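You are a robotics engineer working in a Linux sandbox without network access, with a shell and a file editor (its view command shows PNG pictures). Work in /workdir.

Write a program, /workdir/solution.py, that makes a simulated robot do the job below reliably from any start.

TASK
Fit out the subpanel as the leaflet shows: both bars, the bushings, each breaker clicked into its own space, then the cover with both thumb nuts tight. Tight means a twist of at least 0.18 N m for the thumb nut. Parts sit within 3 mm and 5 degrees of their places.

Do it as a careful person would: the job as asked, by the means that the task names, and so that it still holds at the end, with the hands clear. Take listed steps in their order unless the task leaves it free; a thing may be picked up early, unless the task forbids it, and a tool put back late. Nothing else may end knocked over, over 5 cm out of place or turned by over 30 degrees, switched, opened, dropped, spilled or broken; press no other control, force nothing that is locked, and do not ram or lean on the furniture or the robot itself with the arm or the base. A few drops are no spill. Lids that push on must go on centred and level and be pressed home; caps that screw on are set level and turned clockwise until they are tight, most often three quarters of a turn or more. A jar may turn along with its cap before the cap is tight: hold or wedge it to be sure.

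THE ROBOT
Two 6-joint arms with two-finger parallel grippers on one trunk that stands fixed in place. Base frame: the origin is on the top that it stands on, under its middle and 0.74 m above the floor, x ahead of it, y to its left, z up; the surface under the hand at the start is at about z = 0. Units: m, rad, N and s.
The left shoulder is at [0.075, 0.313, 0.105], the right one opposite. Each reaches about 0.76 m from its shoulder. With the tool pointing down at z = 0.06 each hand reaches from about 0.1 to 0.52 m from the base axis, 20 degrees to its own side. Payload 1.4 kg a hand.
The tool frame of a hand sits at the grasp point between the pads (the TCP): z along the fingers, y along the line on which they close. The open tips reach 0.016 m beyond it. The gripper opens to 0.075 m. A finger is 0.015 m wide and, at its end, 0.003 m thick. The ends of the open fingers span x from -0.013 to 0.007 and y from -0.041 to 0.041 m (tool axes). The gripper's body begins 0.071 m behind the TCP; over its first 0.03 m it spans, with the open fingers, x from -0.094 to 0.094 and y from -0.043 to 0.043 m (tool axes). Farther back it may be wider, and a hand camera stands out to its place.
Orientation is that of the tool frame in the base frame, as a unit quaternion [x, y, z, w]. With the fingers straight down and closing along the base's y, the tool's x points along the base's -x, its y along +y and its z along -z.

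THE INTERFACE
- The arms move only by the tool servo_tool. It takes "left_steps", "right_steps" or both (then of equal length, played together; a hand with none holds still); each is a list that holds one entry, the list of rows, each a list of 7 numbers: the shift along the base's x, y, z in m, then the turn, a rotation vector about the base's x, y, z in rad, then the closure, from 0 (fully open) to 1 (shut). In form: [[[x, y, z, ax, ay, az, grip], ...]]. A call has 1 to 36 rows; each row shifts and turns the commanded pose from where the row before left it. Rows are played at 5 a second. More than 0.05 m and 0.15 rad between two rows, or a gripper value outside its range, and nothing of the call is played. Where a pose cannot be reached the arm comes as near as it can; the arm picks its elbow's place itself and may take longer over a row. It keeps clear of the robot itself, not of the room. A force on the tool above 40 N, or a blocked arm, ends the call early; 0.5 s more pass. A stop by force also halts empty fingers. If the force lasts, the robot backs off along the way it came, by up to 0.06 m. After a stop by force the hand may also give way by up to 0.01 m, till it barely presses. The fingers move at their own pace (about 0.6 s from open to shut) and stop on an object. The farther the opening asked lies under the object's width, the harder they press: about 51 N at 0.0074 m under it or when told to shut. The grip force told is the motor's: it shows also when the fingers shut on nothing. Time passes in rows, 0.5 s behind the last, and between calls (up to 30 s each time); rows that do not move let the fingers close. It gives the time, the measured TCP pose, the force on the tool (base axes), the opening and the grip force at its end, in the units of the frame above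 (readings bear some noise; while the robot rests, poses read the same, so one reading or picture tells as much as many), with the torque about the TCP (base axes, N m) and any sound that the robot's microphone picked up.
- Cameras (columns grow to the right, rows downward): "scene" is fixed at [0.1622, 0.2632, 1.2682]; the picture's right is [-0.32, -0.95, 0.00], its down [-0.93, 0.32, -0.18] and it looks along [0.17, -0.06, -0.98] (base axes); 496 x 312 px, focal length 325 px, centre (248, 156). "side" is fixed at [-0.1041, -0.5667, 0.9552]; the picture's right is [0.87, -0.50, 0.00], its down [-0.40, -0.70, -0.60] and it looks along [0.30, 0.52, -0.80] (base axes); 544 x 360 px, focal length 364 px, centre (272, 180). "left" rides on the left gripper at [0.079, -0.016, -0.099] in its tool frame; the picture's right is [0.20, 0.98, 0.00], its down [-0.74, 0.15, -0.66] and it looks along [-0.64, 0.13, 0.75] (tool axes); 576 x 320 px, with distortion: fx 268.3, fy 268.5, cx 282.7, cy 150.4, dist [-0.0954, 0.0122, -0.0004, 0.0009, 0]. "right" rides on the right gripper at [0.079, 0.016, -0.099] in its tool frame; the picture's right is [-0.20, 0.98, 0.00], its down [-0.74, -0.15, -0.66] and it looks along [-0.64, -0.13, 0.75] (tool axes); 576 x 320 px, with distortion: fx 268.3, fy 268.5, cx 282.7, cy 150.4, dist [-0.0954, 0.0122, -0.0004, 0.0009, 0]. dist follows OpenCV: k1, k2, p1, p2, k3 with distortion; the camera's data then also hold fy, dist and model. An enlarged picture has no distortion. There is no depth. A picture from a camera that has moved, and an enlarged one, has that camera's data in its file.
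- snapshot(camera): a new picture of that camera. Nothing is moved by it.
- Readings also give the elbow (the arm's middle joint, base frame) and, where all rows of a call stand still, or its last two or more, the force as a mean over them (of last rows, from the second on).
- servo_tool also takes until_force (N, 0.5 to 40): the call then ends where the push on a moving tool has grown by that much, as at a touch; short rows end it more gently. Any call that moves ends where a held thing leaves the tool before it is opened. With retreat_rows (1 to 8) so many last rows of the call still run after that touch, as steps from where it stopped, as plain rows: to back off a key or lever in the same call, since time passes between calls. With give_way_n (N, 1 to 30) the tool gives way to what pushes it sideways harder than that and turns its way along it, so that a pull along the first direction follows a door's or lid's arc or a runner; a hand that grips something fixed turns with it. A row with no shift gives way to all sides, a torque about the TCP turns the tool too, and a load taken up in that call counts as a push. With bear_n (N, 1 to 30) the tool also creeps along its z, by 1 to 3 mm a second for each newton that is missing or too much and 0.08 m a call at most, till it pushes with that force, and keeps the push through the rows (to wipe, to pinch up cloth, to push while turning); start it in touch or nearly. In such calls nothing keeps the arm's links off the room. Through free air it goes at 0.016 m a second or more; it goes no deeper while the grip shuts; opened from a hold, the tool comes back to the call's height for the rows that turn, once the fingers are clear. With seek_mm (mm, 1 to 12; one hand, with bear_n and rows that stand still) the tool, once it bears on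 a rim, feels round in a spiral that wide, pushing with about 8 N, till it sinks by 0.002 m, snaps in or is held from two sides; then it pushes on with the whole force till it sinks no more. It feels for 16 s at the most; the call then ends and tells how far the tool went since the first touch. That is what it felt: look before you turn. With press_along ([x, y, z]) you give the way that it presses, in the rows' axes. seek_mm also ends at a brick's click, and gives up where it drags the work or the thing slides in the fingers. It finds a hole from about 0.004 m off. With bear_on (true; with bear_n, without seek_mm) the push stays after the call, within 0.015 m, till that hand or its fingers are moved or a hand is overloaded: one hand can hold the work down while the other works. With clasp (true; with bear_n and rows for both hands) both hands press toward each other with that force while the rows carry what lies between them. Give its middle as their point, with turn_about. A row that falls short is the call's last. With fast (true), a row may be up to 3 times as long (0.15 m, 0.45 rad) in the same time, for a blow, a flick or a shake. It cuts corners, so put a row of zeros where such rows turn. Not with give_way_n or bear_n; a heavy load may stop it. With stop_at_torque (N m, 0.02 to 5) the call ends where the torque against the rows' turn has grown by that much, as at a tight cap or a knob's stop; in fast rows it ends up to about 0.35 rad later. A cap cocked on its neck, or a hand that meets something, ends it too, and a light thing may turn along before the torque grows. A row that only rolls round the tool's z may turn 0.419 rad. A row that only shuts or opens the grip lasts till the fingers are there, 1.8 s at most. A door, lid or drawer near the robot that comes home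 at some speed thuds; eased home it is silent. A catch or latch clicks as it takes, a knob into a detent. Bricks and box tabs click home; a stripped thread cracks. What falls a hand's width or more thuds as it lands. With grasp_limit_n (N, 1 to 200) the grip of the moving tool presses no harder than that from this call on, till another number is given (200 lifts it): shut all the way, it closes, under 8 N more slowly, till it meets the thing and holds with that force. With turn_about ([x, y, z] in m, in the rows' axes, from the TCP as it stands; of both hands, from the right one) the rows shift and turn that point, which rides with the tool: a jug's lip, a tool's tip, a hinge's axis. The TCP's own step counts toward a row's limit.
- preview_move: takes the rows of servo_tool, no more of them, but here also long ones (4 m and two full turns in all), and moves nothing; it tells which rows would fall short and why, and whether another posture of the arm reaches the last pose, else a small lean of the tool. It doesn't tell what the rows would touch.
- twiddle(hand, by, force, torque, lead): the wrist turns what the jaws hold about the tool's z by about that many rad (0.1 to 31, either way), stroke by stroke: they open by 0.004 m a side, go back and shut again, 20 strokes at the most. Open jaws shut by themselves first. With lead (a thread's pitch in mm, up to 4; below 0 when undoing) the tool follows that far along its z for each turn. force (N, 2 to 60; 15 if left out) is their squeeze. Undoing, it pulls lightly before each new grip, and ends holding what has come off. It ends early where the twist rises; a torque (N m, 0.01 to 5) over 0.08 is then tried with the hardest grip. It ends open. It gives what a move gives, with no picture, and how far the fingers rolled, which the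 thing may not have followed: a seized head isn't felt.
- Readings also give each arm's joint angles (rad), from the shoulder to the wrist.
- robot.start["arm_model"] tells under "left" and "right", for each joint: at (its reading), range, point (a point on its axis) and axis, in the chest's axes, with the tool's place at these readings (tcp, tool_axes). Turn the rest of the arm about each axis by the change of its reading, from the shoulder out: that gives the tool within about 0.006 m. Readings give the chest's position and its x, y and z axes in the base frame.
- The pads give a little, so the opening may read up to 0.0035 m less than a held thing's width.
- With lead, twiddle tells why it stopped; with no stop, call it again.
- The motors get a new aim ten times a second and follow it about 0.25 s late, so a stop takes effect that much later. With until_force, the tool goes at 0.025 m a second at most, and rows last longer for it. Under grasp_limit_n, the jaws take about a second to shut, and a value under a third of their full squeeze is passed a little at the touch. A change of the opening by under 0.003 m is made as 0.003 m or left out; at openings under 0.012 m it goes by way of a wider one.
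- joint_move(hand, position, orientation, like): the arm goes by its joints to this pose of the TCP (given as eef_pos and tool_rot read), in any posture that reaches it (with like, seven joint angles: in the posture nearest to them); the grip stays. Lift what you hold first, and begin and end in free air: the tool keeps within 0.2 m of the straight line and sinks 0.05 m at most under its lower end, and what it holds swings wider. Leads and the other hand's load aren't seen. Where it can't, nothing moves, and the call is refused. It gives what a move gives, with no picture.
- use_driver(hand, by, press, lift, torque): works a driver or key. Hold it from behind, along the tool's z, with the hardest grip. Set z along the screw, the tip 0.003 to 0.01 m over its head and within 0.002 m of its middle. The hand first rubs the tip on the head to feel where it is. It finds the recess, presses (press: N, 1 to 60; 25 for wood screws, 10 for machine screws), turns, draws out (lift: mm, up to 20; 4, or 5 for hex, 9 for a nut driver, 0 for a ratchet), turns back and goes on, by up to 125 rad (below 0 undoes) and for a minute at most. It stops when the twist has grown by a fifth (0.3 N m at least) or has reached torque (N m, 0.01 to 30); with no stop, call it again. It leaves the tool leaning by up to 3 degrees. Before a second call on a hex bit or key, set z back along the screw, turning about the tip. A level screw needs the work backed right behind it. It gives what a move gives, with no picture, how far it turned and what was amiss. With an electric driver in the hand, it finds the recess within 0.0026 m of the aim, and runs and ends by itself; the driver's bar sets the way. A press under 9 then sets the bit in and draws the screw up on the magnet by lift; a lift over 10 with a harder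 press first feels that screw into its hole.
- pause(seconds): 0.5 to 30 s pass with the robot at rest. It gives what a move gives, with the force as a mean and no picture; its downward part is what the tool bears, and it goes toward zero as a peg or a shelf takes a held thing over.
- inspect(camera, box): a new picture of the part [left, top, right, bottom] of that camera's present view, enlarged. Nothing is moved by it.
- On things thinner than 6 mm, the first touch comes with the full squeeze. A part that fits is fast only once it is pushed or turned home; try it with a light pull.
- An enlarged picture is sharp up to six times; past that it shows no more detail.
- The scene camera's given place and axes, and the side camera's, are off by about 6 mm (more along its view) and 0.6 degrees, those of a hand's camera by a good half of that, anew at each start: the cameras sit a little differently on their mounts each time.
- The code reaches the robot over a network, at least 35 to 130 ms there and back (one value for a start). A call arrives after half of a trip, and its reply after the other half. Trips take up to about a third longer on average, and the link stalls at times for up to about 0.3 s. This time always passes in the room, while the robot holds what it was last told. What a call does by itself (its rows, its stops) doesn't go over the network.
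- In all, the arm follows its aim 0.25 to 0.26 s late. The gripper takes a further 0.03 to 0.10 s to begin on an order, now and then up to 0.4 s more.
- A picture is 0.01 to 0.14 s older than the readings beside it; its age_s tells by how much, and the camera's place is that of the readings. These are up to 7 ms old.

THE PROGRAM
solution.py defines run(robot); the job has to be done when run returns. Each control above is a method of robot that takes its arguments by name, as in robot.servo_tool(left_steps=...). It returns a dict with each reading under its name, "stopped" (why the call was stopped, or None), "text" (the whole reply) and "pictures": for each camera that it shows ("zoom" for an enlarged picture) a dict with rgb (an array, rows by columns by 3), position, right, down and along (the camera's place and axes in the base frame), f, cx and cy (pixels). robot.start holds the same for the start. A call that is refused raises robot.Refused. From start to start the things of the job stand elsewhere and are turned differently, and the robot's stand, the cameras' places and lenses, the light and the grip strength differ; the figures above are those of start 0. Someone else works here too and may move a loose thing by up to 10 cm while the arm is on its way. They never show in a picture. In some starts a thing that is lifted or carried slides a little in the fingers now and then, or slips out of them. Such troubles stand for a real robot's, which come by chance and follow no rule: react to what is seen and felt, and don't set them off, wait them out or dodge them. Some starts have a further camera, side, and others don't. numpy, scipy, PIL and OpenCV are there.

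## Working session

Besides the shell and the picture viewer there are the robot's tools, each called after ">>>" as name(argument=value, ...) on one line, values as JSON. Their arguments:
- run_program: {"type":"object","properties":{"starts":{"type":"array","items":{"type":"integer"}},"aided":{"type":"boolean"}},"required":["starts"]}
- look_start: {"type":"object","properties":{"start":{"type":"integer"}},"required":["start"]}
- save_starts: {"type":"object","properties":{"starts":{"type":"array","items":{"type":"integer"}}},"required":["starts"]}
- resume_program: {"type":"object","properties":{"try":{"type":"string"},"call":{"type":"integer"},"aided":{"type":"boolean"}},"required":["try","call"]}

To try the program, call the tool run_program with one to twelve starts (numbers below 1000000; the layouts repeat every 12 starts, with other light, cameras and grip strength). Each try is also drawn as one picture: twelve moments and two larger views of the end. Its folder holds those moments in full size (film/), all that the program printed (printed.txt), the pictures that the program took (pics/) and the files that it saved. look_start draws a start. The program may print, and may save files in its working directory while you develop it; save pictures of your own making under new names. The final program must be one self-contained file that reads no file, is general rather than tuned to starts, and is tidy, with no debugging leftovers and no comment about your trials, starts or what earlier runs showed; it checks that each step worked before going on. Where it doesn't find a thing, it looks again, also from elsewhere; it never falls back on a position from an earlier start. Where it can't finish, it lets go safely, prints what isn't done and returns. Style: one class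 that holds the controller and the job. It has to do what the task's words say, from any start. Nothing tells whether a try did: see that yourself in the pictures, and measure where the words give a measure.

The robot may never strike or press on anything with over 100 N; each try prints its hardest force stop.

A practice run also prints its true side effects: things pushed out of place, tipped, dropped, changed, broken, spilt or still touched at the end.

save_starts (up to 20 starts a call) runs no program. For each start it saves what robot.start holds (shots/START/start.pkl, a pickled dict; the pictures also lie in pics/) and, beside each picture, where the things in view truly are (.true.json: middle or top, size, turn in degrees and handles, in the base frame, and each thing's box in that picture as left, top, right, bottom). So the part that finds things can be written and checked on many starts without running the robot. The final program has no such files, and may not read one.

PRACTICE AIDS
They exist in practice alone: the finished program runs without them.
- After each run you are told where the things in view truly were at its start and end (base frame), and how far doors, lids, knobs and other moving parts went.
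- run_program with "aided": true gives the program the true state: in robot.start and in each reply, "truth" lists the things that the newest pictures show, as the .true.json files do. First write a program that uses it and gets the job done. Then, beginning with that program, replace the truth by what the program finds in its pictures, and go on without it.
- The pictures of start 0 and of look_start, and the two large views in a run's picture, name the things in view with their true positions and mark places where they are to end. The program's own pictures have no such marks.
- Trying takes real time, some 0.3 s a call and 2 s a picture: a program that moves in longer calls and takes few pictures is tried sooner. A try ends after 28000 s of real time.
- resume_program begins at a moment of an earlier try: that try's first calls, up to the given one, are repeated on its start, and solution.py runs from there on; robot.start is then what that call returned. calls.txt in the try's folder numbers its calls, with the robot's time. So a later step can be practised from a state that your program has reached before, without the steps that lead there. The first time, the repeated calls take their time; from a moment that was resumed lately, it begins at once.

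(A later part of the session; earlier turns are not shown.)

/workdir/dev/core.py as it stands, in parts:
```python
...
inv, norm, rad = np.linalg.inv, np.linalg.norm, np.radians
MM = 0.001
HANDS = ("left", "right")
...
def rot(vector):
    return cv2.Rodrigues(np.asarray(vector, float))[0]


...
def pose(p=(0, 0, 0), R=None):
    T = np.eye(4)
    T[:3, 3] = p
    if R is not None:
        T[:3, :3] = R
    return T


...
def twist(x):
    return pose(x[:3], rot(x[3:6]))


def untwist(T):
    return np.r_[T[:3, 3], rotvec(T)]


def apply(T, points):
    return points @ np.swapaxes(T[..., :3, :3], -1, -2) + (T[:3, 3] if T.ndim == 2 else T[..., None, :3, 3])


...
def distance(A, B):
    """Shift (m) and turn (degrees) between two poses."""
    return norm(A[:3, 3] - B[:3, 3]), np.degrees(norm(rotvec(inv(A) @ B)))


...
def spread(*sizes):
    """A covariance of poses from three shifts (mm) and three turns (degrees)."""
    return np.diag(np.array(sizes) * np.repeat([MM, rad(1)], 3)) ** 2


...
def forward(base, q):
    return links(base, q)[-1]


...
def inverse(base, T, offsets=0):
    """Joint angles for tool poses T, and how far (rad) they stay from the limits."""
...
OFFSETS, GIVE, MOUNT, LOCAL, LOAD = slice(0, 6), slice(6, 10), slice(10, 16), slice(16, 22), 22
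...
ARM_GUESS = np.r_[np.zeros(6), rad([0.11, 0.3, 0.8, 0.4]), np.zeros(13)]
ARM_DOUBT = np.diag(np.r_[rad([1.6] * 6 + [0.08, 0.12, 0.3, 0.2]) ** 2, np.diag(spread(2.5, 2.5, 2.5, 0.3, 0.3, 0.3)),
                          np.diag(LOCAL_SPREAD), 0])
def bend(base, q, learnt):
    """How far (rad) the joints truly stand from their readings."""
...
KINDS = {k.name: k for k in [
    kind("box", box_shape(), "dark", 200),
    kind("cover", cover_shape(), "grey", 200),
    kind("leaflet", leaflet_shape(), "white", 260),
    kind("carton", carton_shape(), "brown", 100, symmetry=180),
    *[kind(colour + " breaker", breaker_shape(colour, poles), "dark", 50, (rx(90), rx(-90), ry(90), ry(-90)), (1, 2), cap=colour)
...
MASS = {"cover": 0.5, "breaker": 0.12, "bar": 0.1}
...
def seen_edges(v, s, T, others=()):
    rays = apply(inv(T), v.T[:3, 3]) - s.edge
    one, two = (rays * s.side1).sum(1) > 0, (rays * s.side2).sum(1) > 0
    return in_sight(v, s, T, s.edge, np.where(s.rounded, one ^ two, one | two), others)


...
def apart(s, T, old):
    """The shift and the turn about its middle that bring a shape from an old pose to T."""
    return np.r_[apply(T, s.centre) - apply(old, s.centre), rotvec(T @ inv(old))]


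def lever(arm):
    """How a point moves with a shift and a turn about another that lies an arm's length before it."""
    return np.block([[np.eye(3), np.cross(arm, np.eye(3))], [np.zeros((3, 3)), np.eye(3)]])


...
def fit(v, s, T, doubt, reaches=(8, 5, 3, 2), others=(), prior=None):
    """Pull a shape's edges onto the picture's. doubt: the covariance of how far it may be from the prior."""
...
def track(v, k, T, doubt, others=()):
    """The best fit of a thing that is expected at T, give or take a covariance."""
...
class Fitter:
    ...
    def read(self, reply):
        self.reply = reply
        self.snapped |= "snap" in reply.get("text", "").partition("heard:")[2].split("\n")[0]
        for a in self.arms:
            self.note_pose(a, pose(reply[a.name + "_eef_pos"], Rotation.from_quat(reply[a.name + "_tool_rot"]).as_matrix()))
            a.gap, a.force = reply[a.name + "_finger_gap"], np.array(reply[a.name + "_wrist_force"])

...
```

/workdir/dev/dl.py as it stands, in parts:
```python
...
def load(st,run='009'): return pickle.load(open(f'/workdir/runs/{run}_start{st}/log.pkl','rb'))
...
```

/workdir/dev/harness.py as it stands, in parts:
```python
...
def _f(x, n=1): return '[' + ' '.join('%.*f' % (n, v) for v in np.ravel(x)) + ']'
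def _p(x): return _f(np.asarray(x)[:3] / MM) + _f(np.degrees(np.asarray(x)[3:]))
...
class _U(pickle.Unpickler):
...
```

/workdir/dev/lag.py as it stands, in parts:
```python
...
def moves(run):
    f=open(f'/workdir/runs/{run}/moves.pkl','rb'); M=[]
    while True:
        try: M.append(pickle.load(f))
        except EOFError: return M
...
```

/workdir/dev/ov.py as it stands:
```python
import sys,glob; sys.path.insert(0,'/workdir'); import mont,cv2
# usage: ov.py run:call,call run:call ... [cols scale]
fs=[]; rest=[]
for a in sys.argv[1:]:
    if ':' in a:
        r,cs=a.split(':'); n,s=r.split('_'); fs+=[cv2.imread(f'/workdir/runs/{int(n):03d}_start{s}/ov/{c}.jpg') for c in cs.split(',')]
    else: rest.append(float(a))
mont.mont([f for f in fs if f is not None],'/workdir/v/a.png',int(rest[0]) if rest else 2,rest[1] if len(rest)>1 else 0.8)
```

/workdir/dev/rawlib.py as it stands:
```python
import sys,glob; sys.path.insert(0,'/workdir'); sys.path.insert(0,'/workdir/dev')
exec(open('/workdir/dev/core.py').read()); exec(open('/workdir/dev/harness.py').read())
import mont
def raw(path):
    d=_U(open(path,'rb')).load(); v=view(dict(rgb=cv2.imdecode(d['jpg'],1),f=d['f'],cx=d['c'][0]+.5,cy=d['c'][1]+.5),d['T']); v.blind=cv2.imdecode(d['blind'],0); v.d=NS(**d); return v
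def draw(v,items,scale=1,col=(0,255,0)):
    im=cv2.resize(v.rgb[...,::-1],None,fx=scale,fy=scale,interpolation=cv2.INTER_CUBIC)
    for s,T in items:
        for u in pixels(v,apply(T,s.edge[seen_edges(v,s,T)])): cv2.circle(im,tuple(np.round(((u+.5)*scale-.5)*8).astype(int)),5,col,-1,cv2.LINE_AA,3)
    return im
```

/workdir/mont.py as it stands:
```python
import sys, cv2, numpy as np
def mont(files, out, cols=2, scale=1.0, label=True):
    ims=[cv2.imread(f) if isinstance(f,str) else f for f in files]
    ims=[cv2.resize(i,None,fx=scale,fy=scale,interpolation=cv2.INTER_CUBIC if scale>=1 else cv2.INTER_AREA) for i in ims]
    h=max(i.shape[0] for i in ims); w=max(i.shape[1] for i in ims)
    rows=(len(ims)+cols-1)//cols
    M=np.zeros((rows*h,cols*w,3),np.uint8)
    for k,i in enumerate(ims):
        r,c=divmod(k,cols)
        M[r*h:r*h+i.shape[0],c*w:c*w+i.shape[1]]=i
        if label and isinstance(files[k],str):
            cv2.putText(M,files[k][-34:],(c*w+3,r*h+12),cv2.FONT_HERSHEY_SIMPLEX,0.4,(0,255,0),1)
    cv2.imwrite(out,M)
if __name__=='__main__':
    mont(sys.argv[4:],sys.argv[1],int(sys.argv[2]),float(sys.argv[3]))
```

```bash
cd /workdir; for c in 722 738 787 813; do grep -B2 -A1 "^ *$c " runs/027_start43/log.txt | cut -c1-420 | head -7; echo ..; done
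```

```text
 721   986 PIC right f 555
 721   986   obs blbr T True n290 m0.39 s9 [1.0 -0.1 -0.9][0.2 0.2 -1.5]  true-err [-11 -17 0] tilt 90
 722   988   mv r 2 [-30.5 -642.8 47.7] miss [-2.0 -7.4 7.6][-2.1 0.3 0.5] F [-1 2 10] gap 49.8    
 722   988 !! TROUBLE fitting the blue breaker RuntimeError('the right hand was held up: None')
 722   988 RECOVER
 732   989 PIC scene f 1042
..
 736   994   mv r 2 [-33.7 -637.3 45.3] miss [-0.3 0.1 3.6][-0.4 -0.3 -0.4] F [1 4 8] gap 49.8    
 737   995   mv r 1 [-32.3 -637.4 44.6] miss [1.1 -0.0 2.8][-0.2 -0.2 -0.2] F [0 7 16] gap 49.8    
 738   996   mv r 2 [-31.6 -652.9 35.8] miss [2.3 -15.1 11.1][-4.2 -1.7 0.9] F [-3 8 30] gap 49.8  {'until_force': 20}  
 738   996 !! TROUBLE fitting the blue breaker RuntimeError('the right hand was held up: None')
 738   996 RECOVER
 748   997 PIC scene f 1042
..
 785  1040   mv r 2 [-30.9 -662.5 46.5] miss [1.4 -1.7 5.7][-0.6 -0.4 0.4] F [-0 2 9] gap 49.8    
 786  1040   mv r 1 [-31.1 -665.9 45.1] miss [1.3 -4.8 4.7][-1.9 -0.3 0.8] F [-1 5 14] gap 49.8    
 787  1042   mv r 2 [-28.8 -676.7 38.8] miss [4.0 -15.0 14.9][-4.8 -2.0 2.1] F [-2 6 23] gap 50.4  {'until_force': 20}  
 787  1042 !! TROUBLE fitting the blue breaker RuntimeError('the right hand was held up: None')
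 787  1042 RECOVER
 797  1043 PIC scene f 1042
..
 811  1055   obs blbr T True n264 m0.60 s32 [-3.2 4.5 3.9][-1.0 0.4 -1.9]  true-err [-20 -9 0] tilt 90
 812  1056   mv r 2 [-31.3 -670.1 43.5] miss [-0.2 0.7 1.8][-0.2 -0.1 -0.4] F [1 1 0] gap 50.1    
 813  1058   mv r 2 [-31.4 -685.3 39.2] miss [0.1 -13.9 14.7][-4.2 -0.5 1.3] F [-1 6 19] gap 49.8  {'until_force': 20}  
 813  1058 !! TROUBLE fitting the blue breaker RuntimeError('the right hand was held up: None')
 813  1058 == MARK FAILED fitting the blue breaker real 896 cpu 113 pics 390
 813  1058 STEP withdrawing
 814  1059   mv l 5 [-28.1 558.1 257.1] miss [0.4 -0.9 -1.4][-0.5 -0.4 0.2] F [-0 0 1] gap 26.0    
..
```

```bash
cd /workdir; python3 dev/ov.py 27_12:855,872,973 27_43:721,811,810 2 0.75; grep -n "TAKE\|PUT\|TROUBLE\|SLID" runs/027_start12/log.txt | tail -42 | cut -c1-150
```

```text
735: 411   480 TAKE white breaker right axis 0  lean 42 [450 -204 12]
753: 422   492 PUT [280 -106 0]
767: 430   503 TAKE white breaker left axis 0  lean 12 [279 -106 0]
824: 468   539 TAKE blue breaker right axis 2 odd lean 25 [93 22 12]
842: 481   566 PUT [90 -29 12]
856: 489   576 TAKE blue breaker right axis 0  lean 30 [90 -28 12]
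874: 499   588 PUT [100 114 0]
886: 508   602 TAKE blue breaker left axis 0  lean 6 [101 117 0]
939: 545   638 TAKE yellow breaker right axis 0  lean 30 [254 -389 12]
955: 556   657 PUT [160 -86 0]
966: 564   669 TAKE yellow breaker left axis 0  lean 0 [161 -85 0]
1015: 597   713 !! TROUBLE fitting the yellow breaker RuntimeError('the yellow breaker did not click in')
1055: 631   735 !! TROUBLE fitting the yellow breaker RuntimeError('the yellow breaker did not click in')
1075: 647   743   SLID [0.1 -8.5 1.0][-32.0 -0.5 0.3]
1079: 648   746 !! TROUBLE fitting the yellow breaker RuntimeError('the left hand was held up: None')
1088: 658   746 PUT [460 174 0]
1101: 667   762 TAKE yellow breaker left axis 0  lean 0 [460 174 0]
1109: 669   765 !! TROUBLE fitting the yellow breaker RuntimeError('a thing is not where it was')
1118: 678   765 TAKE yellow breaker left axis 0  lean 30 [468 152 12]
1133: 687   776 PUT [460 174 0]
1147: 696   790 TAKE yellow breaker left axis 0  lean 0 [460 174 0]
1200: 733   824 TAKE yellow breaker left axis 2 odd lean 6 [377 50 12]
1214: 738   832 !! TROUBLE fitting the yellow breaker RuntimeError('a thing is not where it was')
1251: 781   878 TAKE yellow breaker left axis 2 odd lean 6 [377 51 12]
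1266: 788   893 !! TROUBLE fitting the yellow breaker RuntimeError('a thing is not where it was')
1318: 845   982 TAKE yellow breaker right axis 2 odd lean 23 [374 52 12]
1345: 856  1008 !! TROUBLE fitting the yellow breaker RuntimeError('the right hand was held up: None')
1353: 867  1010 TAKE yellow breaker left axis 2 odd lean 26 [373 50 12]
1364: 873  1028 !! TROUBLE fitting the yellow breaker RuntimeError('the left hand was held up: None')
1371: 883  1029 TAKE yellow breaker left axis 2 odd lean 5 [376 50 12]
1385: 889  1036 !! TROUBLE fitting the yellow breaker RuntimeError('there is no room to take the yellow breaker this way')
1395: 899  1038 TAKE yellow breaker left axis 2 odd lean 24 [376 52 12]
1409: 908  1054 !! TROUBLE fitting the yellow breaker RuntimeError('the left hand was held up: stopped in row 2 (left hand): the force on the tool pas
1418: 918  1055 PUT [271 -73 12]
1419: 918  1055 !! TROUBLE fitting the yellow breaker RuntimeError('the left arm finds no clear way')
1428: 928  1060 PUT [271 -73 12]
1429: 928  1060 !! TROUBLE fitting the yellow breaker RuntimeError('the left arm finds no clear way')
1450: 950  1077 TAKE yellow breaker left axis 2 odd lean 19 [359 52 36]
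1469: 958  1095 !! TROUBLE fitting the yellow breaker RuntimeError('there is no room to take the yellow breaker this way')
1477: 968  1097 TAKE yellow breaker right axis 2 odd lean 36 [375 43 12]
1490: 974  1115 !! TROUBLE fitting the yellow breaker RuntimeError('the right hand was held up: None')
1496: 976  1124 !! TROUBLE withdrawing RuntimeError('the right arm was held up on its way: None')
```

View /workdir/v/a.png

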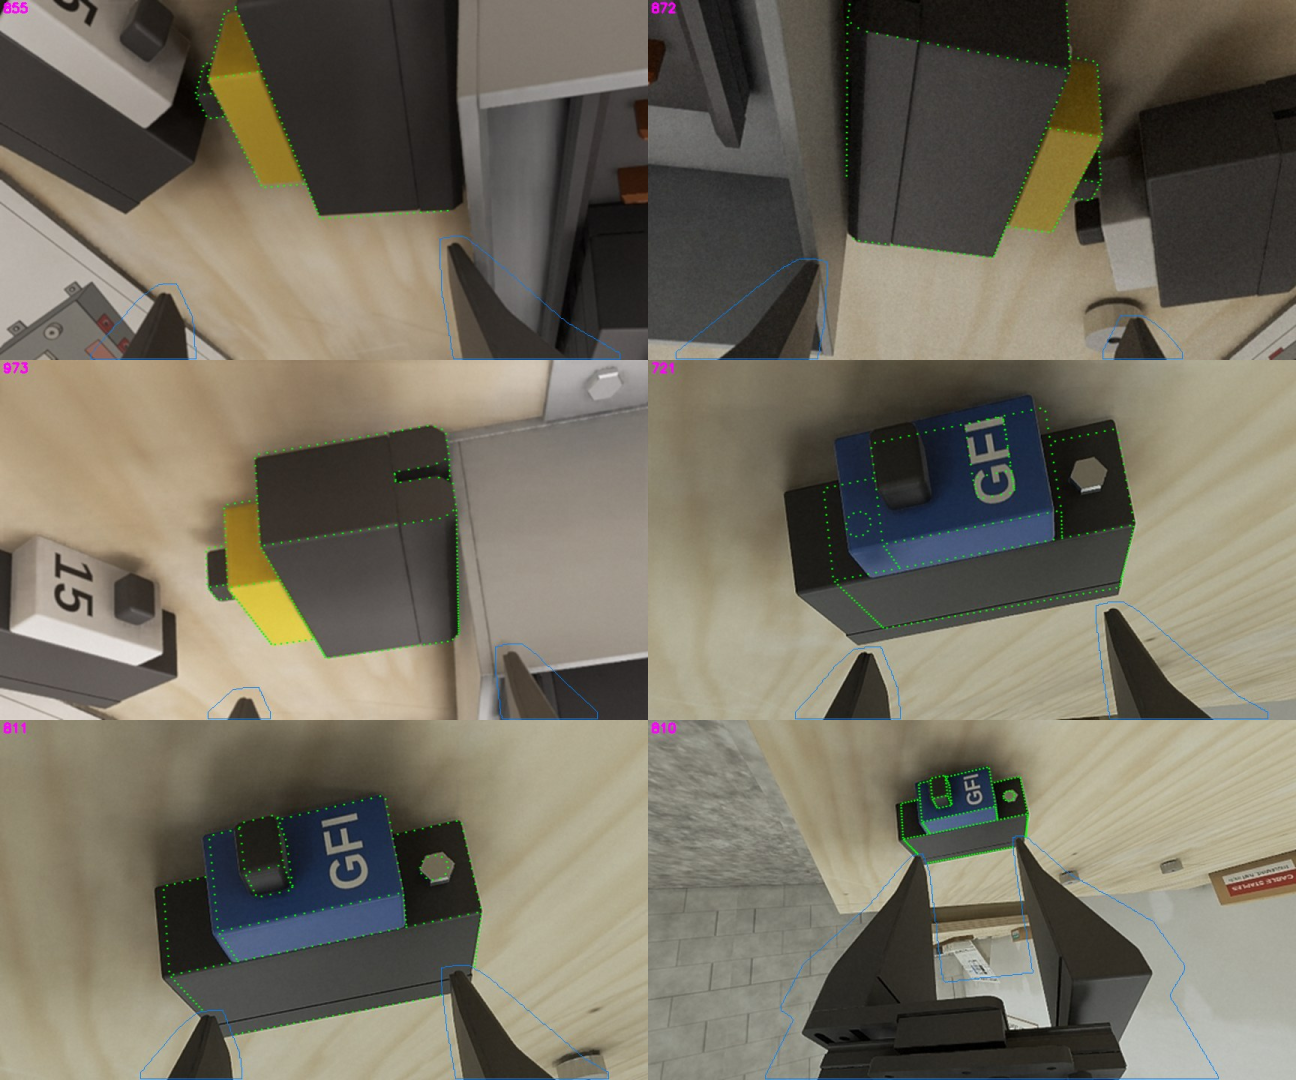

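```bash
cd /workdir/dev; cat > t_held.py <<'E'
exec(open('/workdir/dev/rawlib.py').read())
import sys
for run in sys.argv[1:]:
    f=open(f'/workdir/runs/{run}/moves.pkl','rb'); n=0
    st=_U(open(sorted(glob.glob(f'/workdir/runs/{run}/state_*.pkl'))[0],'rb')).load(); base={a.name:a.base for a in st['arms']}
    while True:
        try: name,r0,poses,r1,F,why,o=pickle.load(f)
        except EOFError: break
        n+=1; sh,an=distance(r1,poses[-1])
        if sh>0.009:
            qa,qb=inverse(base[name],poses[-1])[0],inverse(base[name],r1)[0]
            print(n,name[0],_f(r1[:3,3]/MM,0),'miss %.0f %.1f'%(sh/MM,an),'F',_f(F,0),'want',_f(qa,2),'got-want',_f(qb-qa,3),(why or '')[:30])
E
python3 t_held.py 027_start43 027_start12 | cut -c1-220
```

```text
174 r [430 -332 171] miss 161 23.1 F [0 -0 -0] want [0.04 -0.08 1.96 1.21 -0.12 1.59] got-want [-0.303 0.344 -0.577 0.191 -0.008 0.101] stopped in row 8 (right hand):
225 r [356 -356 171] miss 111 19.6 F [1 1 2] want [-0.11 -0.07 1.96 1.22 -0.12 1.44] got-want [-0.291 0.141 -0.355 0.213 -0.007 0.052] stopped in row 12 (right hand)
394 r [76 -539 151] miss 39 1.8 F [-0 -0 1] want [-2.17 0.06 2.22 1.20 -0.82 1.03] got-want [0.011 -0.059 -0.123 0.159 0.020 0.005] stopped in row 28 (right hand)
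400 r [-26 -661 58] miss 11 2.1 F [-1 2 10] want [-2.00 0.08 2.15 0.41 -0.64 -0.92] got-want [-0.002 -0.002 -0.014 -0.015 -0.014 -0.006] 
404 r [-26 -673 46] miss 19 4.6 F [-3 8 30] want [-1.93 0.19 2.02 0.55 -0.46 -0.94] got-want [-0.006 -0.004 -0.014 -0.041 -0.058 0.001] 
411 r [-23 -694 52] miss 21 5.6 F [-2 6 23] want [-1.99 0.22 2.05 0.41 -0.68 -0.99] got-want [-0.004 0.000 -0.020 -0.039 -0.078 -0.007] 
415 r [-25 -704 53] miss 20 4.4 F [-1 6 19] want [-1.92 0.23 2.01 0.40 -0.51 -0.81] got-want [-0.004 -0.009 -0.018 -0.034 -0.042 -0.008] 
417 r [-23 -565 253] miss 19 4.2 F [-0 0 -2] want [-1.88 -0.20 1.48 1.24 -0.02 -0.02] got-want [-0.030 -0.004 0.046 0.022 -0.035 0.002] 
74 l [196 211 87] miss 27 0.5 F [-1 1 2] want [-0.77 -0.36 2.37 1.05 -0.00 0.78] got-want [-0.005 -0.030 -0.090 0.115 -0.005 -0.011] stopped in row 4 (left hand): 
75 l [197 211 87] miss 26 0.6 F [-0 -0 -1] want [-0.77 -0.36 2.37 1.05 -0.00 0.78] got-want [-0.006 -0.026 -0.089 0.110 -0.009 -0.008] stopped in row 3 (left hand): 
369 l [316 102 78] miss 9 1.2 F [-2 -1 15] want [-0.76 0.24 1.77 1.05 -0.00 0.79] got-want [-0.001 -0.017 -0.016 0.013 0.000 0.003] stopped in row 1 (left hand): 
392 l [316 102 79] miss 9 1.0 F [-1 -3 17] want [-0.75 0.22 1.79 1.03 0.01 0.80] got-want [-0.002 -0.013 -0.019 0.014 -0.002 -0.002] stopped in row 1 (left hand): 
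401 l [314 80 82] miss 16 8.3 F [-0 -7 4] want [-0.92 0.66 1.28 1.58 -0.32 0.56] got-want [0.007 -0.061 0.047 -0.119 0.072 0.035] 
445 l [408 -4 86] miss 13 1.3 F [-1 2 15] want [-0.82 0.85 0.83 1.36 -0.10 0.67] got-want [-0.002 -0.006 -0.039 0.026 -0.011 0.002] 
447 l [409 -4 81] miss 9 1.7 F [0 -4 29] want [-0.82 0.85 0.83 1.36 -0.10 0.68] got-want [-0.002 -0.015 -0.004 -0.005 -0.018 0.001] 
448 l [403 -2 91] miss 22 3.4 F [1 -0 -1] want [-0.82 0.76 0.85 1.35 -0.13 0.69] got-want [0.004 0.032 0.024 -0.000 0.024 -0.009] 
456 l [408 -3 86] miss 14 1.1 F [-1 -2 15] want [-0.82 0.85 0.83 1.36 -0.10 0.67] got-want [0.004 -0.003 -0.050 0.032 -0.001 0.006] 
459 l [407 -3 90] miss 21 1.7 F [2 -1 1] want [-0.82 0.75 0.86 1.35 -0.12 0.69] got-want [0.004 0.034 0.022 -0.027 0.007 -0.003] 
476 r [423 68 72] miss 18 3.7 F [8 -5 21] want [0.81 0.66 1.24 0.80 -0.12 -0.66] got-want [0.001 -0.014 -0.009 -0.040 0.018 0.004] 
481 l [418 46 80] miss 17 2.4 F [-0 9 35] want [-0.56 0.42 1.58 0.79 0.36 0.99] got-want [0.011 -0.027 -0.018 0.019 0.036 -0.006] 
485 l [406 -3 100] miss 14 0.9 F [-2 2 -1] want [-0.81 0.75 0.84 1.38 -0.07 0.74] got-want [0.006 0.022 0.017 -0.026 0.004 -0.004] 
492 l [407 62 44] miss 22 2.0 F [1 -1 -0] want [-0.61 0.29 1.75 0.63 0.15 0.69] got-want [-0.002 0.033 0.044 -0.065 0.000 0.033] stopped in row 2 (left hand): 
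493 l [407 61 51] miss 23 2.8 F [3 -1 -1] want [-0.61 0.30 1.71 0.68 0.15 0.72] got-want [-0.004 0.036 0.041 -0.057 0.001 0.043] stopped in row 3 (left hand): 
494 l [387 60 52] miss 35 8.9 F [3 -0 -0] want [-0.61 0.31 1.67 0.74 0.15 0.76] got-want [-0.002 0.038 0.044 0.020 0.086 0.100] stopped in row 3 (left hand): 
507 r [410 7 73] miss 16 1.9 F [0 -12 26] want [0.60 0.50 1.52 0.70 -0.54 -0.93] got-want [-0.008 -0.025 -0.016 0.035 -0.032 0.011] 
509 r [-30 -565 248] miss 19 2.2 F [0 0 -1] want [-1.91 -0.20 1.49 1.26 0.00 -0.00] got-want [0.026 -0.024 0.090 -0.039 0.016 -0.007] 
```

```bash
cd /workdir; python3 dev/ov.py 27_12:738,759,788,809 2 0.7; for c in 738 759 788 809; do grep "^ *$c " runs/027_start12/log.txt | cut -c1-150 | grep "obs\|ADOPT"; done; python3 - <<'E'
import json
for t in json.load(open('/workdir/shots/0/pics/000_scene.true.json'))['things'] if isinstance(json.load(open('/workdir/shots/0/pics/000_scene.true.json')),dict) else json.load(open('/workdir/shots/0/pics/000_scene.true.json')):
    if 'breaker' in t['name'] or 'box' in t['name']: print(t['name'],t['centre'],t.get('yaw'))
E
```

```text
 738   832   obs bo T True n245 m0.76 s25 [-1.0 1.3 -2.4][0.2 0.2 0.1]  
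 738   832   obs yebr T True n123 m0.70 s18 [-3.6 3.1 -0.4][-0.0 0.1 -0.0] j1.66 sh0.79 true-err [-18 9 0] tilt 90
 738   832   obs whbr T False n334 m0.29 s1 [-0.2 -0.3 -0.2][0.0 0.0 0.0] j1.14 sh1.00 true-err [-14 7 0] tilt 90
 738   832   ADOPT white breaker [508 45 12] up [-0.0 -1.0 -0.0] score 1.60
 738   832   obs whbr T True n327 m0.54 s0 [0.1 -0.0 -0.1][0.0 -0.1 0.0] j1.55 sh1.00 true-err [-19 9 0] tilt 90
 759   849   obs bo T True n1909 m0.80 s0 [-0.1 0.2 0.4][-0.1 -0.1 -0.1]  
 759   849   obs yebr T True n166 m0.90 s20 [2.1 -2.3 0.2][0.0 0.0 0.1] j2.13 sh0.73 true-err [-17 7 0] tilt 90
 759   849   obs nu T True n83 m0.88 s0 [0.0 -0.0 0.0][-0.0 -0.0 -0.3] j2.27 sh0.95 true-err [-13 1 -0] tilt 0
 759   849   obs nu T True n99 m0.73 s0 [0.0 -0.0 -0.0][0.0 0.0 0.2] j2.10 sh1.00 true-err [-13 7 -1] tilt 0
 759   849   obs co T True n1038 m0.86 s0 [0.0 0.0 -0.0][-0.1 -0.0 -0.0] j2.20 sh1.00 true-err [-22 5 0] tilt 2
 759   849   obs whbr T False n340 m0.36 s1 [-0.1 0.7 -0.0][-0.0 -0.0 0.5] j1.17 sh1.00 true-err [-19 8 0] tilt 90
 788   893   obs bo T True n277 m0.62 s28 [0.8 1.8 -2.8][0.1 0.2 0.2]  
 788   893   obs yebr T True n162 m0.58 s22 [-4.0 3.1 -0.8][0.0 -0.0 0.9] j1.52 sh0.78 true-err [-19 9 0] tilt 90
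 788   893   obs whbr T False n333 m0.26 s1 [-0.1 -0.3 -0.2][-0.0 0.0 0.1] j1.08 sh1.00 true-err [-17 7 0] tilt 90
 788   893   ADOPT white breaker [506 46 12] up [-0.0 -1.0 -0.0] score 1.55
 788   893   obs whbr T True n324 m0.53 s0 [0.2 -0.0 -0.3][0.0 -0.1 0.1] j1.51 sh0.99 true-err [-21 9 0] tilt 90
 809   910   obs bo T True n1911 m0.79 s0 [-0.1 0.1 0.3][-0.1 -0.1 -0.1]  
 809   910   obs yebr T False n175 m0.38 s6 [0.3 -1.6 0.1][-0.0 0.0 0.6] j1.34 sh0.70 true-err [-19 9 0] tilt 90
 809   910   obs nu T True n83 m0.89 s0 [0.0 -0.0 0.0][-0.0 -0.0 -0.3] j2.27 sh0.95 true-err [-13 1 -0] tilt 0
 809   910   obs nu T True n99 m0.73 s0 [0.0 -0.0 0.0][-0.0 0.0 0.4] j2.09 sh1.00 true-err [-13 7 -1] tilt 0
 809   910   obs co T True n1038 m0.86 s0 [0.0 0.0 -0.0][-0.1 -0.0 -0.0] j2.20 sh1.00 true-err [-22 5 0] tilt 2
 809   910   obs whbr T False n349 m0.30 s2 [0.9 -0.2 0.1][0.0 -0.0 0.7] j1.03 sh1.00 true-err [-21 9 0] tilt 90
orange double breaker [0.419, -0.171, 0.025] -139.0
yellow breaker [0.207, -0.182, 0.012] 104.0
white breaker [0.496, 0.021, 0.012] 27.0
blue breaker [0.128, 0.049, 0.012] -124.0
yellow breaker [0.274, -0.424, 0.012] 107.0
yellow breaker [0.427, 0.043, 0.012] 178.0
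white breaker [0.51, -0.285, 0.012] -170.0
```

View /workdir/v/a.png

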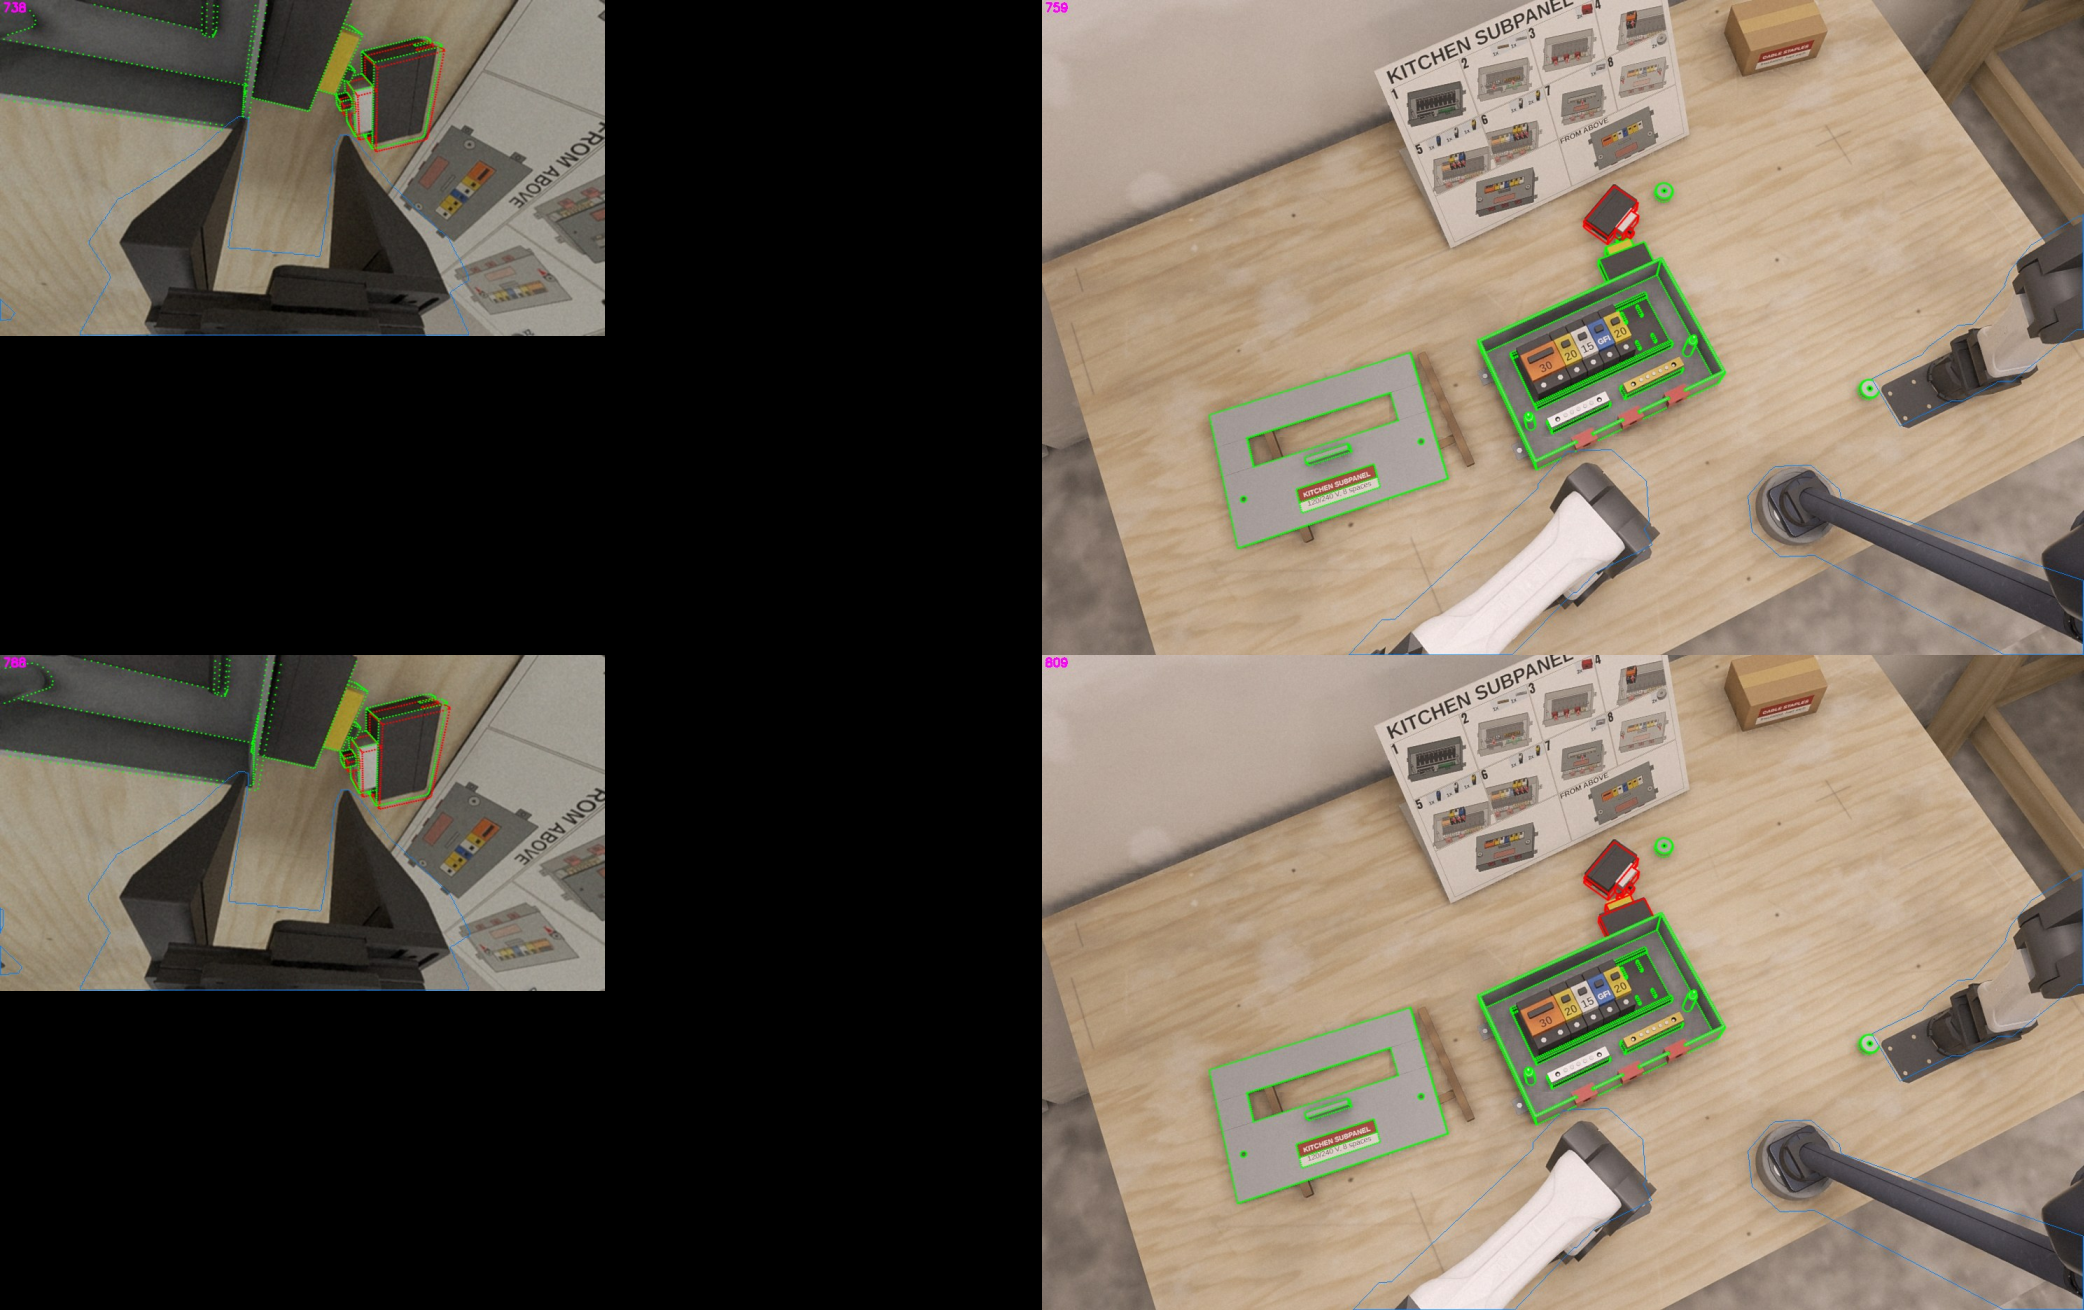

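```bash
cd /workdir/dev; cat > t_cal.py <<'E'
exec(open('/workdir/dev/rawlib.py').read())
import sys,re
for run in sys.argv[1:]:
    R=f'/workdir/runs/{run}/'; f=open(R+'moves.pkl','rb'); moves=[]
    while True:
        try: moves.append(pickle.load(f))
        except EOFError: break
    st=_U(open(sorted(glob.glob(R+'state_*.pkl'))[0],'rb')).load(); arms={a.name:a for a in st['arms']}
    n=0; last={}; out=[]; box=None
    for l in open(R+'log.txt'):
        w=l.split()
        if len(w)>3 and w[2]=='mv': last[moves[n][0]]=moves[n]; n+=1
        if len(w)>3 and w[2]=='PIC' and w[3]!='scene' and w[3] in last:
            v=raw(R+f'raw/{w[0]}.pkl')
            if v.d.truth and box is None: box=[t for t in v.d.truth if 'box' in t['name'] or 'panel' in t['name']]; print(box)
            th=v.d.things; b=[t for t in th if t[0].name=='box'][0]
            others=[(t[0].shape,t[1]) for t in th if t is not b]
            if len(seen_edges(v,b[0].shape,b[1],others))<300: continue
            r=track(v,b[0],b[1],spread(2,2,2,.5,.5,.5),others); r=fit(v,b[0].shape,r.T,spread(*[20]*6),(3,2,2),others)
            m=last[w[3]]; held=[t[0].family for t in th if t[2]=='hand']
            if r.match>0.5: out.append(dict(call=int(w[0]),arm=w[3],q=inverse(arms[w[3]].base,m[3])[0],q0=inverse(arms[w[3]].base,m[2][-2] if len(m[2])>1 else m[1])[0],F=m[4],X=inv(v.T)@r.T,info=r.info,Rw=v.T[:3,:3],n=r.count,match=r.match,held=held))
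    pickle.dump(dict(out=out,box=box,base={k:a.base for k,a in arms.items()},lens={k:a.lens for k,a in arms.items()}),open(f'/workdir/dev/cal_{run}.pkl','wb')); print(run,len(out))
E
time python3 t_cal.py 027_start43 027_start12 | cut -c1-400
```

```text
[{'name': 'subpanel cover', 'centre': [0.271, 0.075, 0.023], 'size': [0.294, 0.194, 0.022], 'yaw': -63.0, 'tilt': 0, 'foot_top_z': [0.012, 0.034]}]
027_start43 67
[{'name': 'subpanel cover', 'centre': [0.355, 0.546, 0.021], 'size': [0.294, 0.194, 0.022], 'yaw': -97.0, 'tilt': 2, 'foot_top_z': [0.003, 0.038]}]
027_start12 77
real	0m37.718s
user	0m37.230s
sys	0m0.604s
```

```bash
cd /workdir/dev; cat > t_cal2.py <<'E'
exec(open('/workdir/dev/rawlib.py').read())
import sys
run=sys.argv[1]; D=pickle.load(open(f'cal_{run}.pkl','rb')); out=D['out']; s=KINDS['box'].shape
v=raw(sorted(glob.glob(f'/workdir/runs/{run}/raw/*.pkl'),key=lambda p:int(p.split('/')[-1][:-4]))[-1]); tr=v.d.truth; b0=[t[1] for t in v.d.things if t[0].name=='box'][0]
print([(t['name'],t['centre']) for t in tr if t['name'].split()[-1] not in('breaker','nut')], _p(untwist(b0)))
def model(p,o,ext):
    i=HANDS.index(o['arm']); l=np.zeros(23); l[:16]=p[3+16*i:19+16*i]; l[LOAD]=sum(MASS.get(h,.02) for h in o['held']); base=D['base'][o['arm']]; q=o['q']; e=p[35:].reshape(2,-1)[i]
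    dq=bend(base,q,l)
    if 'lash' in ext: dq=dq+e[:6]*np.sign(q-o['q0'])
    if 'sin' in ext: dq=dq+e[6:12]*np.sin(q)+e[12:18]*np.cos(q)
    if 'gain' in ext: dq=dq+e[6:12]*q
    T=forward(base,q+dq)
    if 'base' in ext: T=pose([*base,0])@twist(e[18:24])@pose([-base[0],-base[1],0])@T
    return T@D['lens'][o['arm']]@twist(l[MOUNT])
def res(p,ext,show=False):
    box=pose([p[0],p[1],0],rot([0,0,p[2]])); r=[]
    for o in out:
        E=model(p,o,ext); d=apart(s,E@o['X'],box); L=lever(E[:3,3]-apply(box,s.centre))
        C=inv(o['info']+inv(spread(*[300]*6)))*(1+o['n']/150)+spread(*[.15]*6)
        r.append(d if show else np.linalg.solve(np.linalg.cholesky(C+spread(.3,.3,.3,.1,.1,.1)),d))
    if show: return np.array(r)
    sd=np.sqrt(np.diag(ARM_DOUBT))[:16]
    return np.r_[np.ravel(r),(p[3:19]-ARM_GUESS[:16])/sd,(p[19:35]-ARM_GUESS[:16])/sd,p[35:]/np.tile(np.r_[[.005]*6,[.03]*12,[.005]*3,[.01]*3],2)]
for ext in ([],['base'],['lash'],['gain'],['sin']):
    p=np.r_[b0[:2,3],0,ARM_GUESS[:16],ARM_GUESS[:16],np.zeros(48)]
    r=least_squares(res,p,args=(ext,),loss='soft_l1',max_nfev=8); d=res(r.x,ext,True)
    print(ext,'cost %.0f'%r.cost,'box',_f(r.x[:2]/MM),'rms',_p(np.sqrt((d**2).mean(0))),'max',_p(np.abs(d).max(0)))
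    for i in (0,1):
        l=r.x[3+16*i:19+16*i]; e=r.x[35:].reshape(2,-1)[i]; print('    ',_f(np.degrees(l[:10]),2),_p(l[MOUNT]),_f(np.degrees(e[:6]),2) if 'lash' in ext else _p(e[18:]) if 'base' in ext else _f(np.degrees(e[6:18]),2) if ext else '')
E
(python3 t_cal2.py 027_start12 > /tmp/a12.txt &  python3 t_cal2.py 027_start43 > /tmp/a43.txt; wait); cut -c1-700 /tmp/a12.txt /tmp/a43.txt
```

```text
[('neutral bar', [0.245, 0.208, 0.034]), ('ground bar', [0.244, 0.091, 0.034]), ('cable bushing', [0.202, 0.08, 0.049]), ('cable bushing', [0.202, 0.22, 0.049]), ('cable bushing', [0.201, 0.15, 0.049]), ('subpanel cover', [0.355, 0.546, 0.021]), ('leaflet', [0.665, 0.065, 0.133])] [278.8 153.7 0.3][-0.2 0.3 0.7]
[] cost 620 box [280.9 149.5] rms [1.7 3.3 2.3][0.8 0.4 0.3] max [4.5 19.6 7.5][2.6 1.1 0.7]
     [0.20 -0.09 0.26 1.15 0.04 0.53 -0.02 0.49 0.36 0.17] [3.1 3.3 -4.5][0.3 -0.4 0.3] 
     [0.30 -0.17 0.13 0.33 -0.46 -0.10 -0.02 0.41 0.76 0.29] [-0.4 -2.0 -4.9][-0.1 0.0 -0.1] 
['base'] cost 721 box [281.1 150.2] rms [1.8 4.1 2.0][0.7 0.4 0.2] max [4.7 23.8 6.0][2.2 1.0 0.5]
     [-0.08 0.03 0.15 0.40 0.04 0.37 0.02 0.64 0.66 0.34] [2.9 -1.7 -0.8][0.2 -0.3 0.2] [1.9 4.2 11.4][0.0 -0.1 -0.1]
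     [0.09 -0.02 0.04 0.11 -0.11 -0.02 -0.01 0.40 0.80 0.39] [-0.4 -2.3 -3.0][0.1 -0.0 -0.0] [-4.3 -0.7 3.2][0.0 -0.1 0.1]
['lash'] cost 657 box [280.9 149.2] rms [1.7 3.5 2.4][0.8 0.4 0.2] max [4.0 20.4 6.8][2.7 1.2 0.7]
     [0.20 -0.10 0.25 1.14 0.04 0.49 -0.01 0.48 0.36 0.17] [2.9 3.4 -4.4][0.3 -0.4 0.3] [-0.16 -0.05 -0.02 0.02 0.03 -0.07]
     [0.33 -0.19 0.11 0.33 -0.38 -0.03 -0.03 0.37 0.79 0.28] [-0.4 -1.9 -5.4][-0.0 -0.0 -0.0] [0.04 0.07 -0.05 -0.19 -0.08 -0.01]
['gain'] cost 547 box [280.2 149.4] rms [1.7 3.3 1.9][0.7 0.4 0.2] max [4.5 20.3 6.7][2.2 1.2 0.7]
     [0.01 -0.03 0.11 0.46 -0.05 0.41 -0.02 0.47 0.65 0.31] [2.3 2.4 -5.1][0.2 -0.3 0.3] [-0.14 0.02 0.02 0.76 0.15 0.08 -0.00 0.00 -0.00 0.00 0.00 -0.00]
     [0.18 -0.09 0.06 0.15 -0.22 -0.07 -0.01 0.43 0.80 0.35] [0.8 -1.6 -4.2][-0.0 0.1 -0.1] [0.16 0.06 -0.08 0.26 0.11 0.04 0.00 0.00 0.00 0.00 0.00 0.00]
['sin'] cost 604 box [280.4 149.3] rms [1.7 3.3 2.0][0.8 0.4 0.3] max [4.0 19.7 6.0][2.4 1.1 0.8]
     [0.04 -0.03 0.13 0.52 -0.02 0.38 -0.03 0.49 0.63 0.30] [2.4 2.7 -5.0][0.2 -0.3 0.2] [-0.15 0.02 0.18 0.62 0.16 0.09 -0.04 -0.02 0.14 -0.01 -0.04 0.16]
     [0.18 -0.08 0.07 0.15 -0.21 -0.06 -0.04 0.42 0.79 0.36] [0.6 -1.6 -3.9][-0.0 0.0 -0.1] [0.15 0.05 0.06 0.22 0.08 0.02 0.09 -0.10 0.17 0.00 -0.15 -0.01]
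[('neutral bar', [0.245, -0.241, 0.034]), ('ground bar', [0.243, -0.358, 0.034]), ('cable bushing', [0.201, -0.3, 0.049]), ('cable bushing', [0.202, -0.37, 0.049]), ('cable bushing', [0.201, -0.23, 0.049]), ('subpanel cover', [0.271, 0.075, 0.023])] [279.6 -308.6 0.1][-0.0 0.4 -1.4]
[] cost 1269 box [285.3 -300.9] rms [3.5 4.5 3.0][1.4 1.4 0.9] max [9.8 10.1 7.8][4.0 3.1 1.6]
     [-0.21 -0.03 -0.02 -0.01 0.12 0.00 -0.10 0.18 0.78 0.39] [-1.9 -0.3 0.5][0.0 -0.0 -0.0] 
     [-0.18 -0.05 0.05 0.18 0.15 0.21 -0.17 0.51 0.83 0.37] [-2.7 3.6 -3.6][-0.1 -0.2 0.1] 
['base'] cost 1046 box [283.0 -303.2] rms [2.6 4.0 3.5][1.2 0.9 1.0] max [7.6 9.4 11.3][2.9 2.0 1.7]
     [-0.16 -0.03 -0.03 -0.02 0.09 -0.01 -0.12 0.14 0.78 0.39] [-1.3 0.1 0.8][-0.0 -0.0 -0.0] [-4.6 -1.9 0.7][-0.0 -0.0 -0.2]
     [-0.13 -0.01 0.07 0.15 0.13 0.18 -0.11 0.62 0.82 0.39] [-1.5 3.6 -1.0][-0.1 -0.2 0.1] [1.2 -3.6 4.5][-0.0 -0.0 -0.1]
['lash'] cost 1263 box [285.2 -300.9] rms [3.5 4.5 2.9][1.4 1.4 1.0] max [9.6 10.3 9.1][4.0 3.1 1.6]
     [-0.20 -0.03 -0.02 -0.01 0.11 0.00 -0.11 0.18 0.78 0.39] [-1.8 -0.3 0.5][0.0 -0.0 -0.0] [-0.00 0.09 -0.09 -0.04 -0.03 0.00]
     [-0.18 -0.04 0.05 0.18 0.15 0.20 -0.17 0.51 0.83 0.37] [-2.7 3.7 -3.4][-0.1 -0.2 0.1] [0.02 -0.03 -0.01 0.02 -0.01 -0.06]
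['gain'] cost 1138 box [284.8 -301.0] rms [2.9 4.1 2.9][1.3 1.3 1.0] max [8.9 9.3 6.9][3.7 2.8 1.9]
     [-0.19 -0.03 -0.02 -0.01 0.11 0.00 -0.10 0.18 0.78 0.39] [-1.8 -0.2 0.5][0.0 -0.0 -0.0] [0.21 -0.01 -0.05 0.01 0.02 0.02 0.00 -0.00 0.00 -0.00 -0.00 0.00]
     [-0.16 -0.05 0.04 0.16 0.15 0.18 -0.16 0.47 0.82 0.38] [-2.1 3.9 -3.0][-0.1 -0.2 0.1] [-0.05 -0.01 0.02 0.21 0.03 0.13 0.00 0.00 0.00 0.00 0.00 0.00]
['sin'] cost 1137 box [284.6 -301.6] rms [3.2 4.2 2.8][1.3 1.3 0.9] max [9.0 9.6 7.4][3.8 2.9 1.8]
     [-0.18 -0.02 -0.02 -0.01 0.11 -0.00 -0.09 0.17 0.78 0.39] [-1.6 -0.2 0.7][0.0 -0.0 -0.0] [0.16 -0.00 -0.01 0.01 0.02 0.01 -0.07 -0.02 0.02 -0.02 0.09 0.01]
     [-0.16 -0.04 0.05 0.17 0.13 0.20 -0.17 0.50 0.82 0.37] [-2.2 4.0 -2.9][-0.1 -0.2 0.1] [-0.04 -0.01 0.05 0.16 0.03 0.09 -0.16 -0.04 0.03 0.05 0.14 0.03]
```

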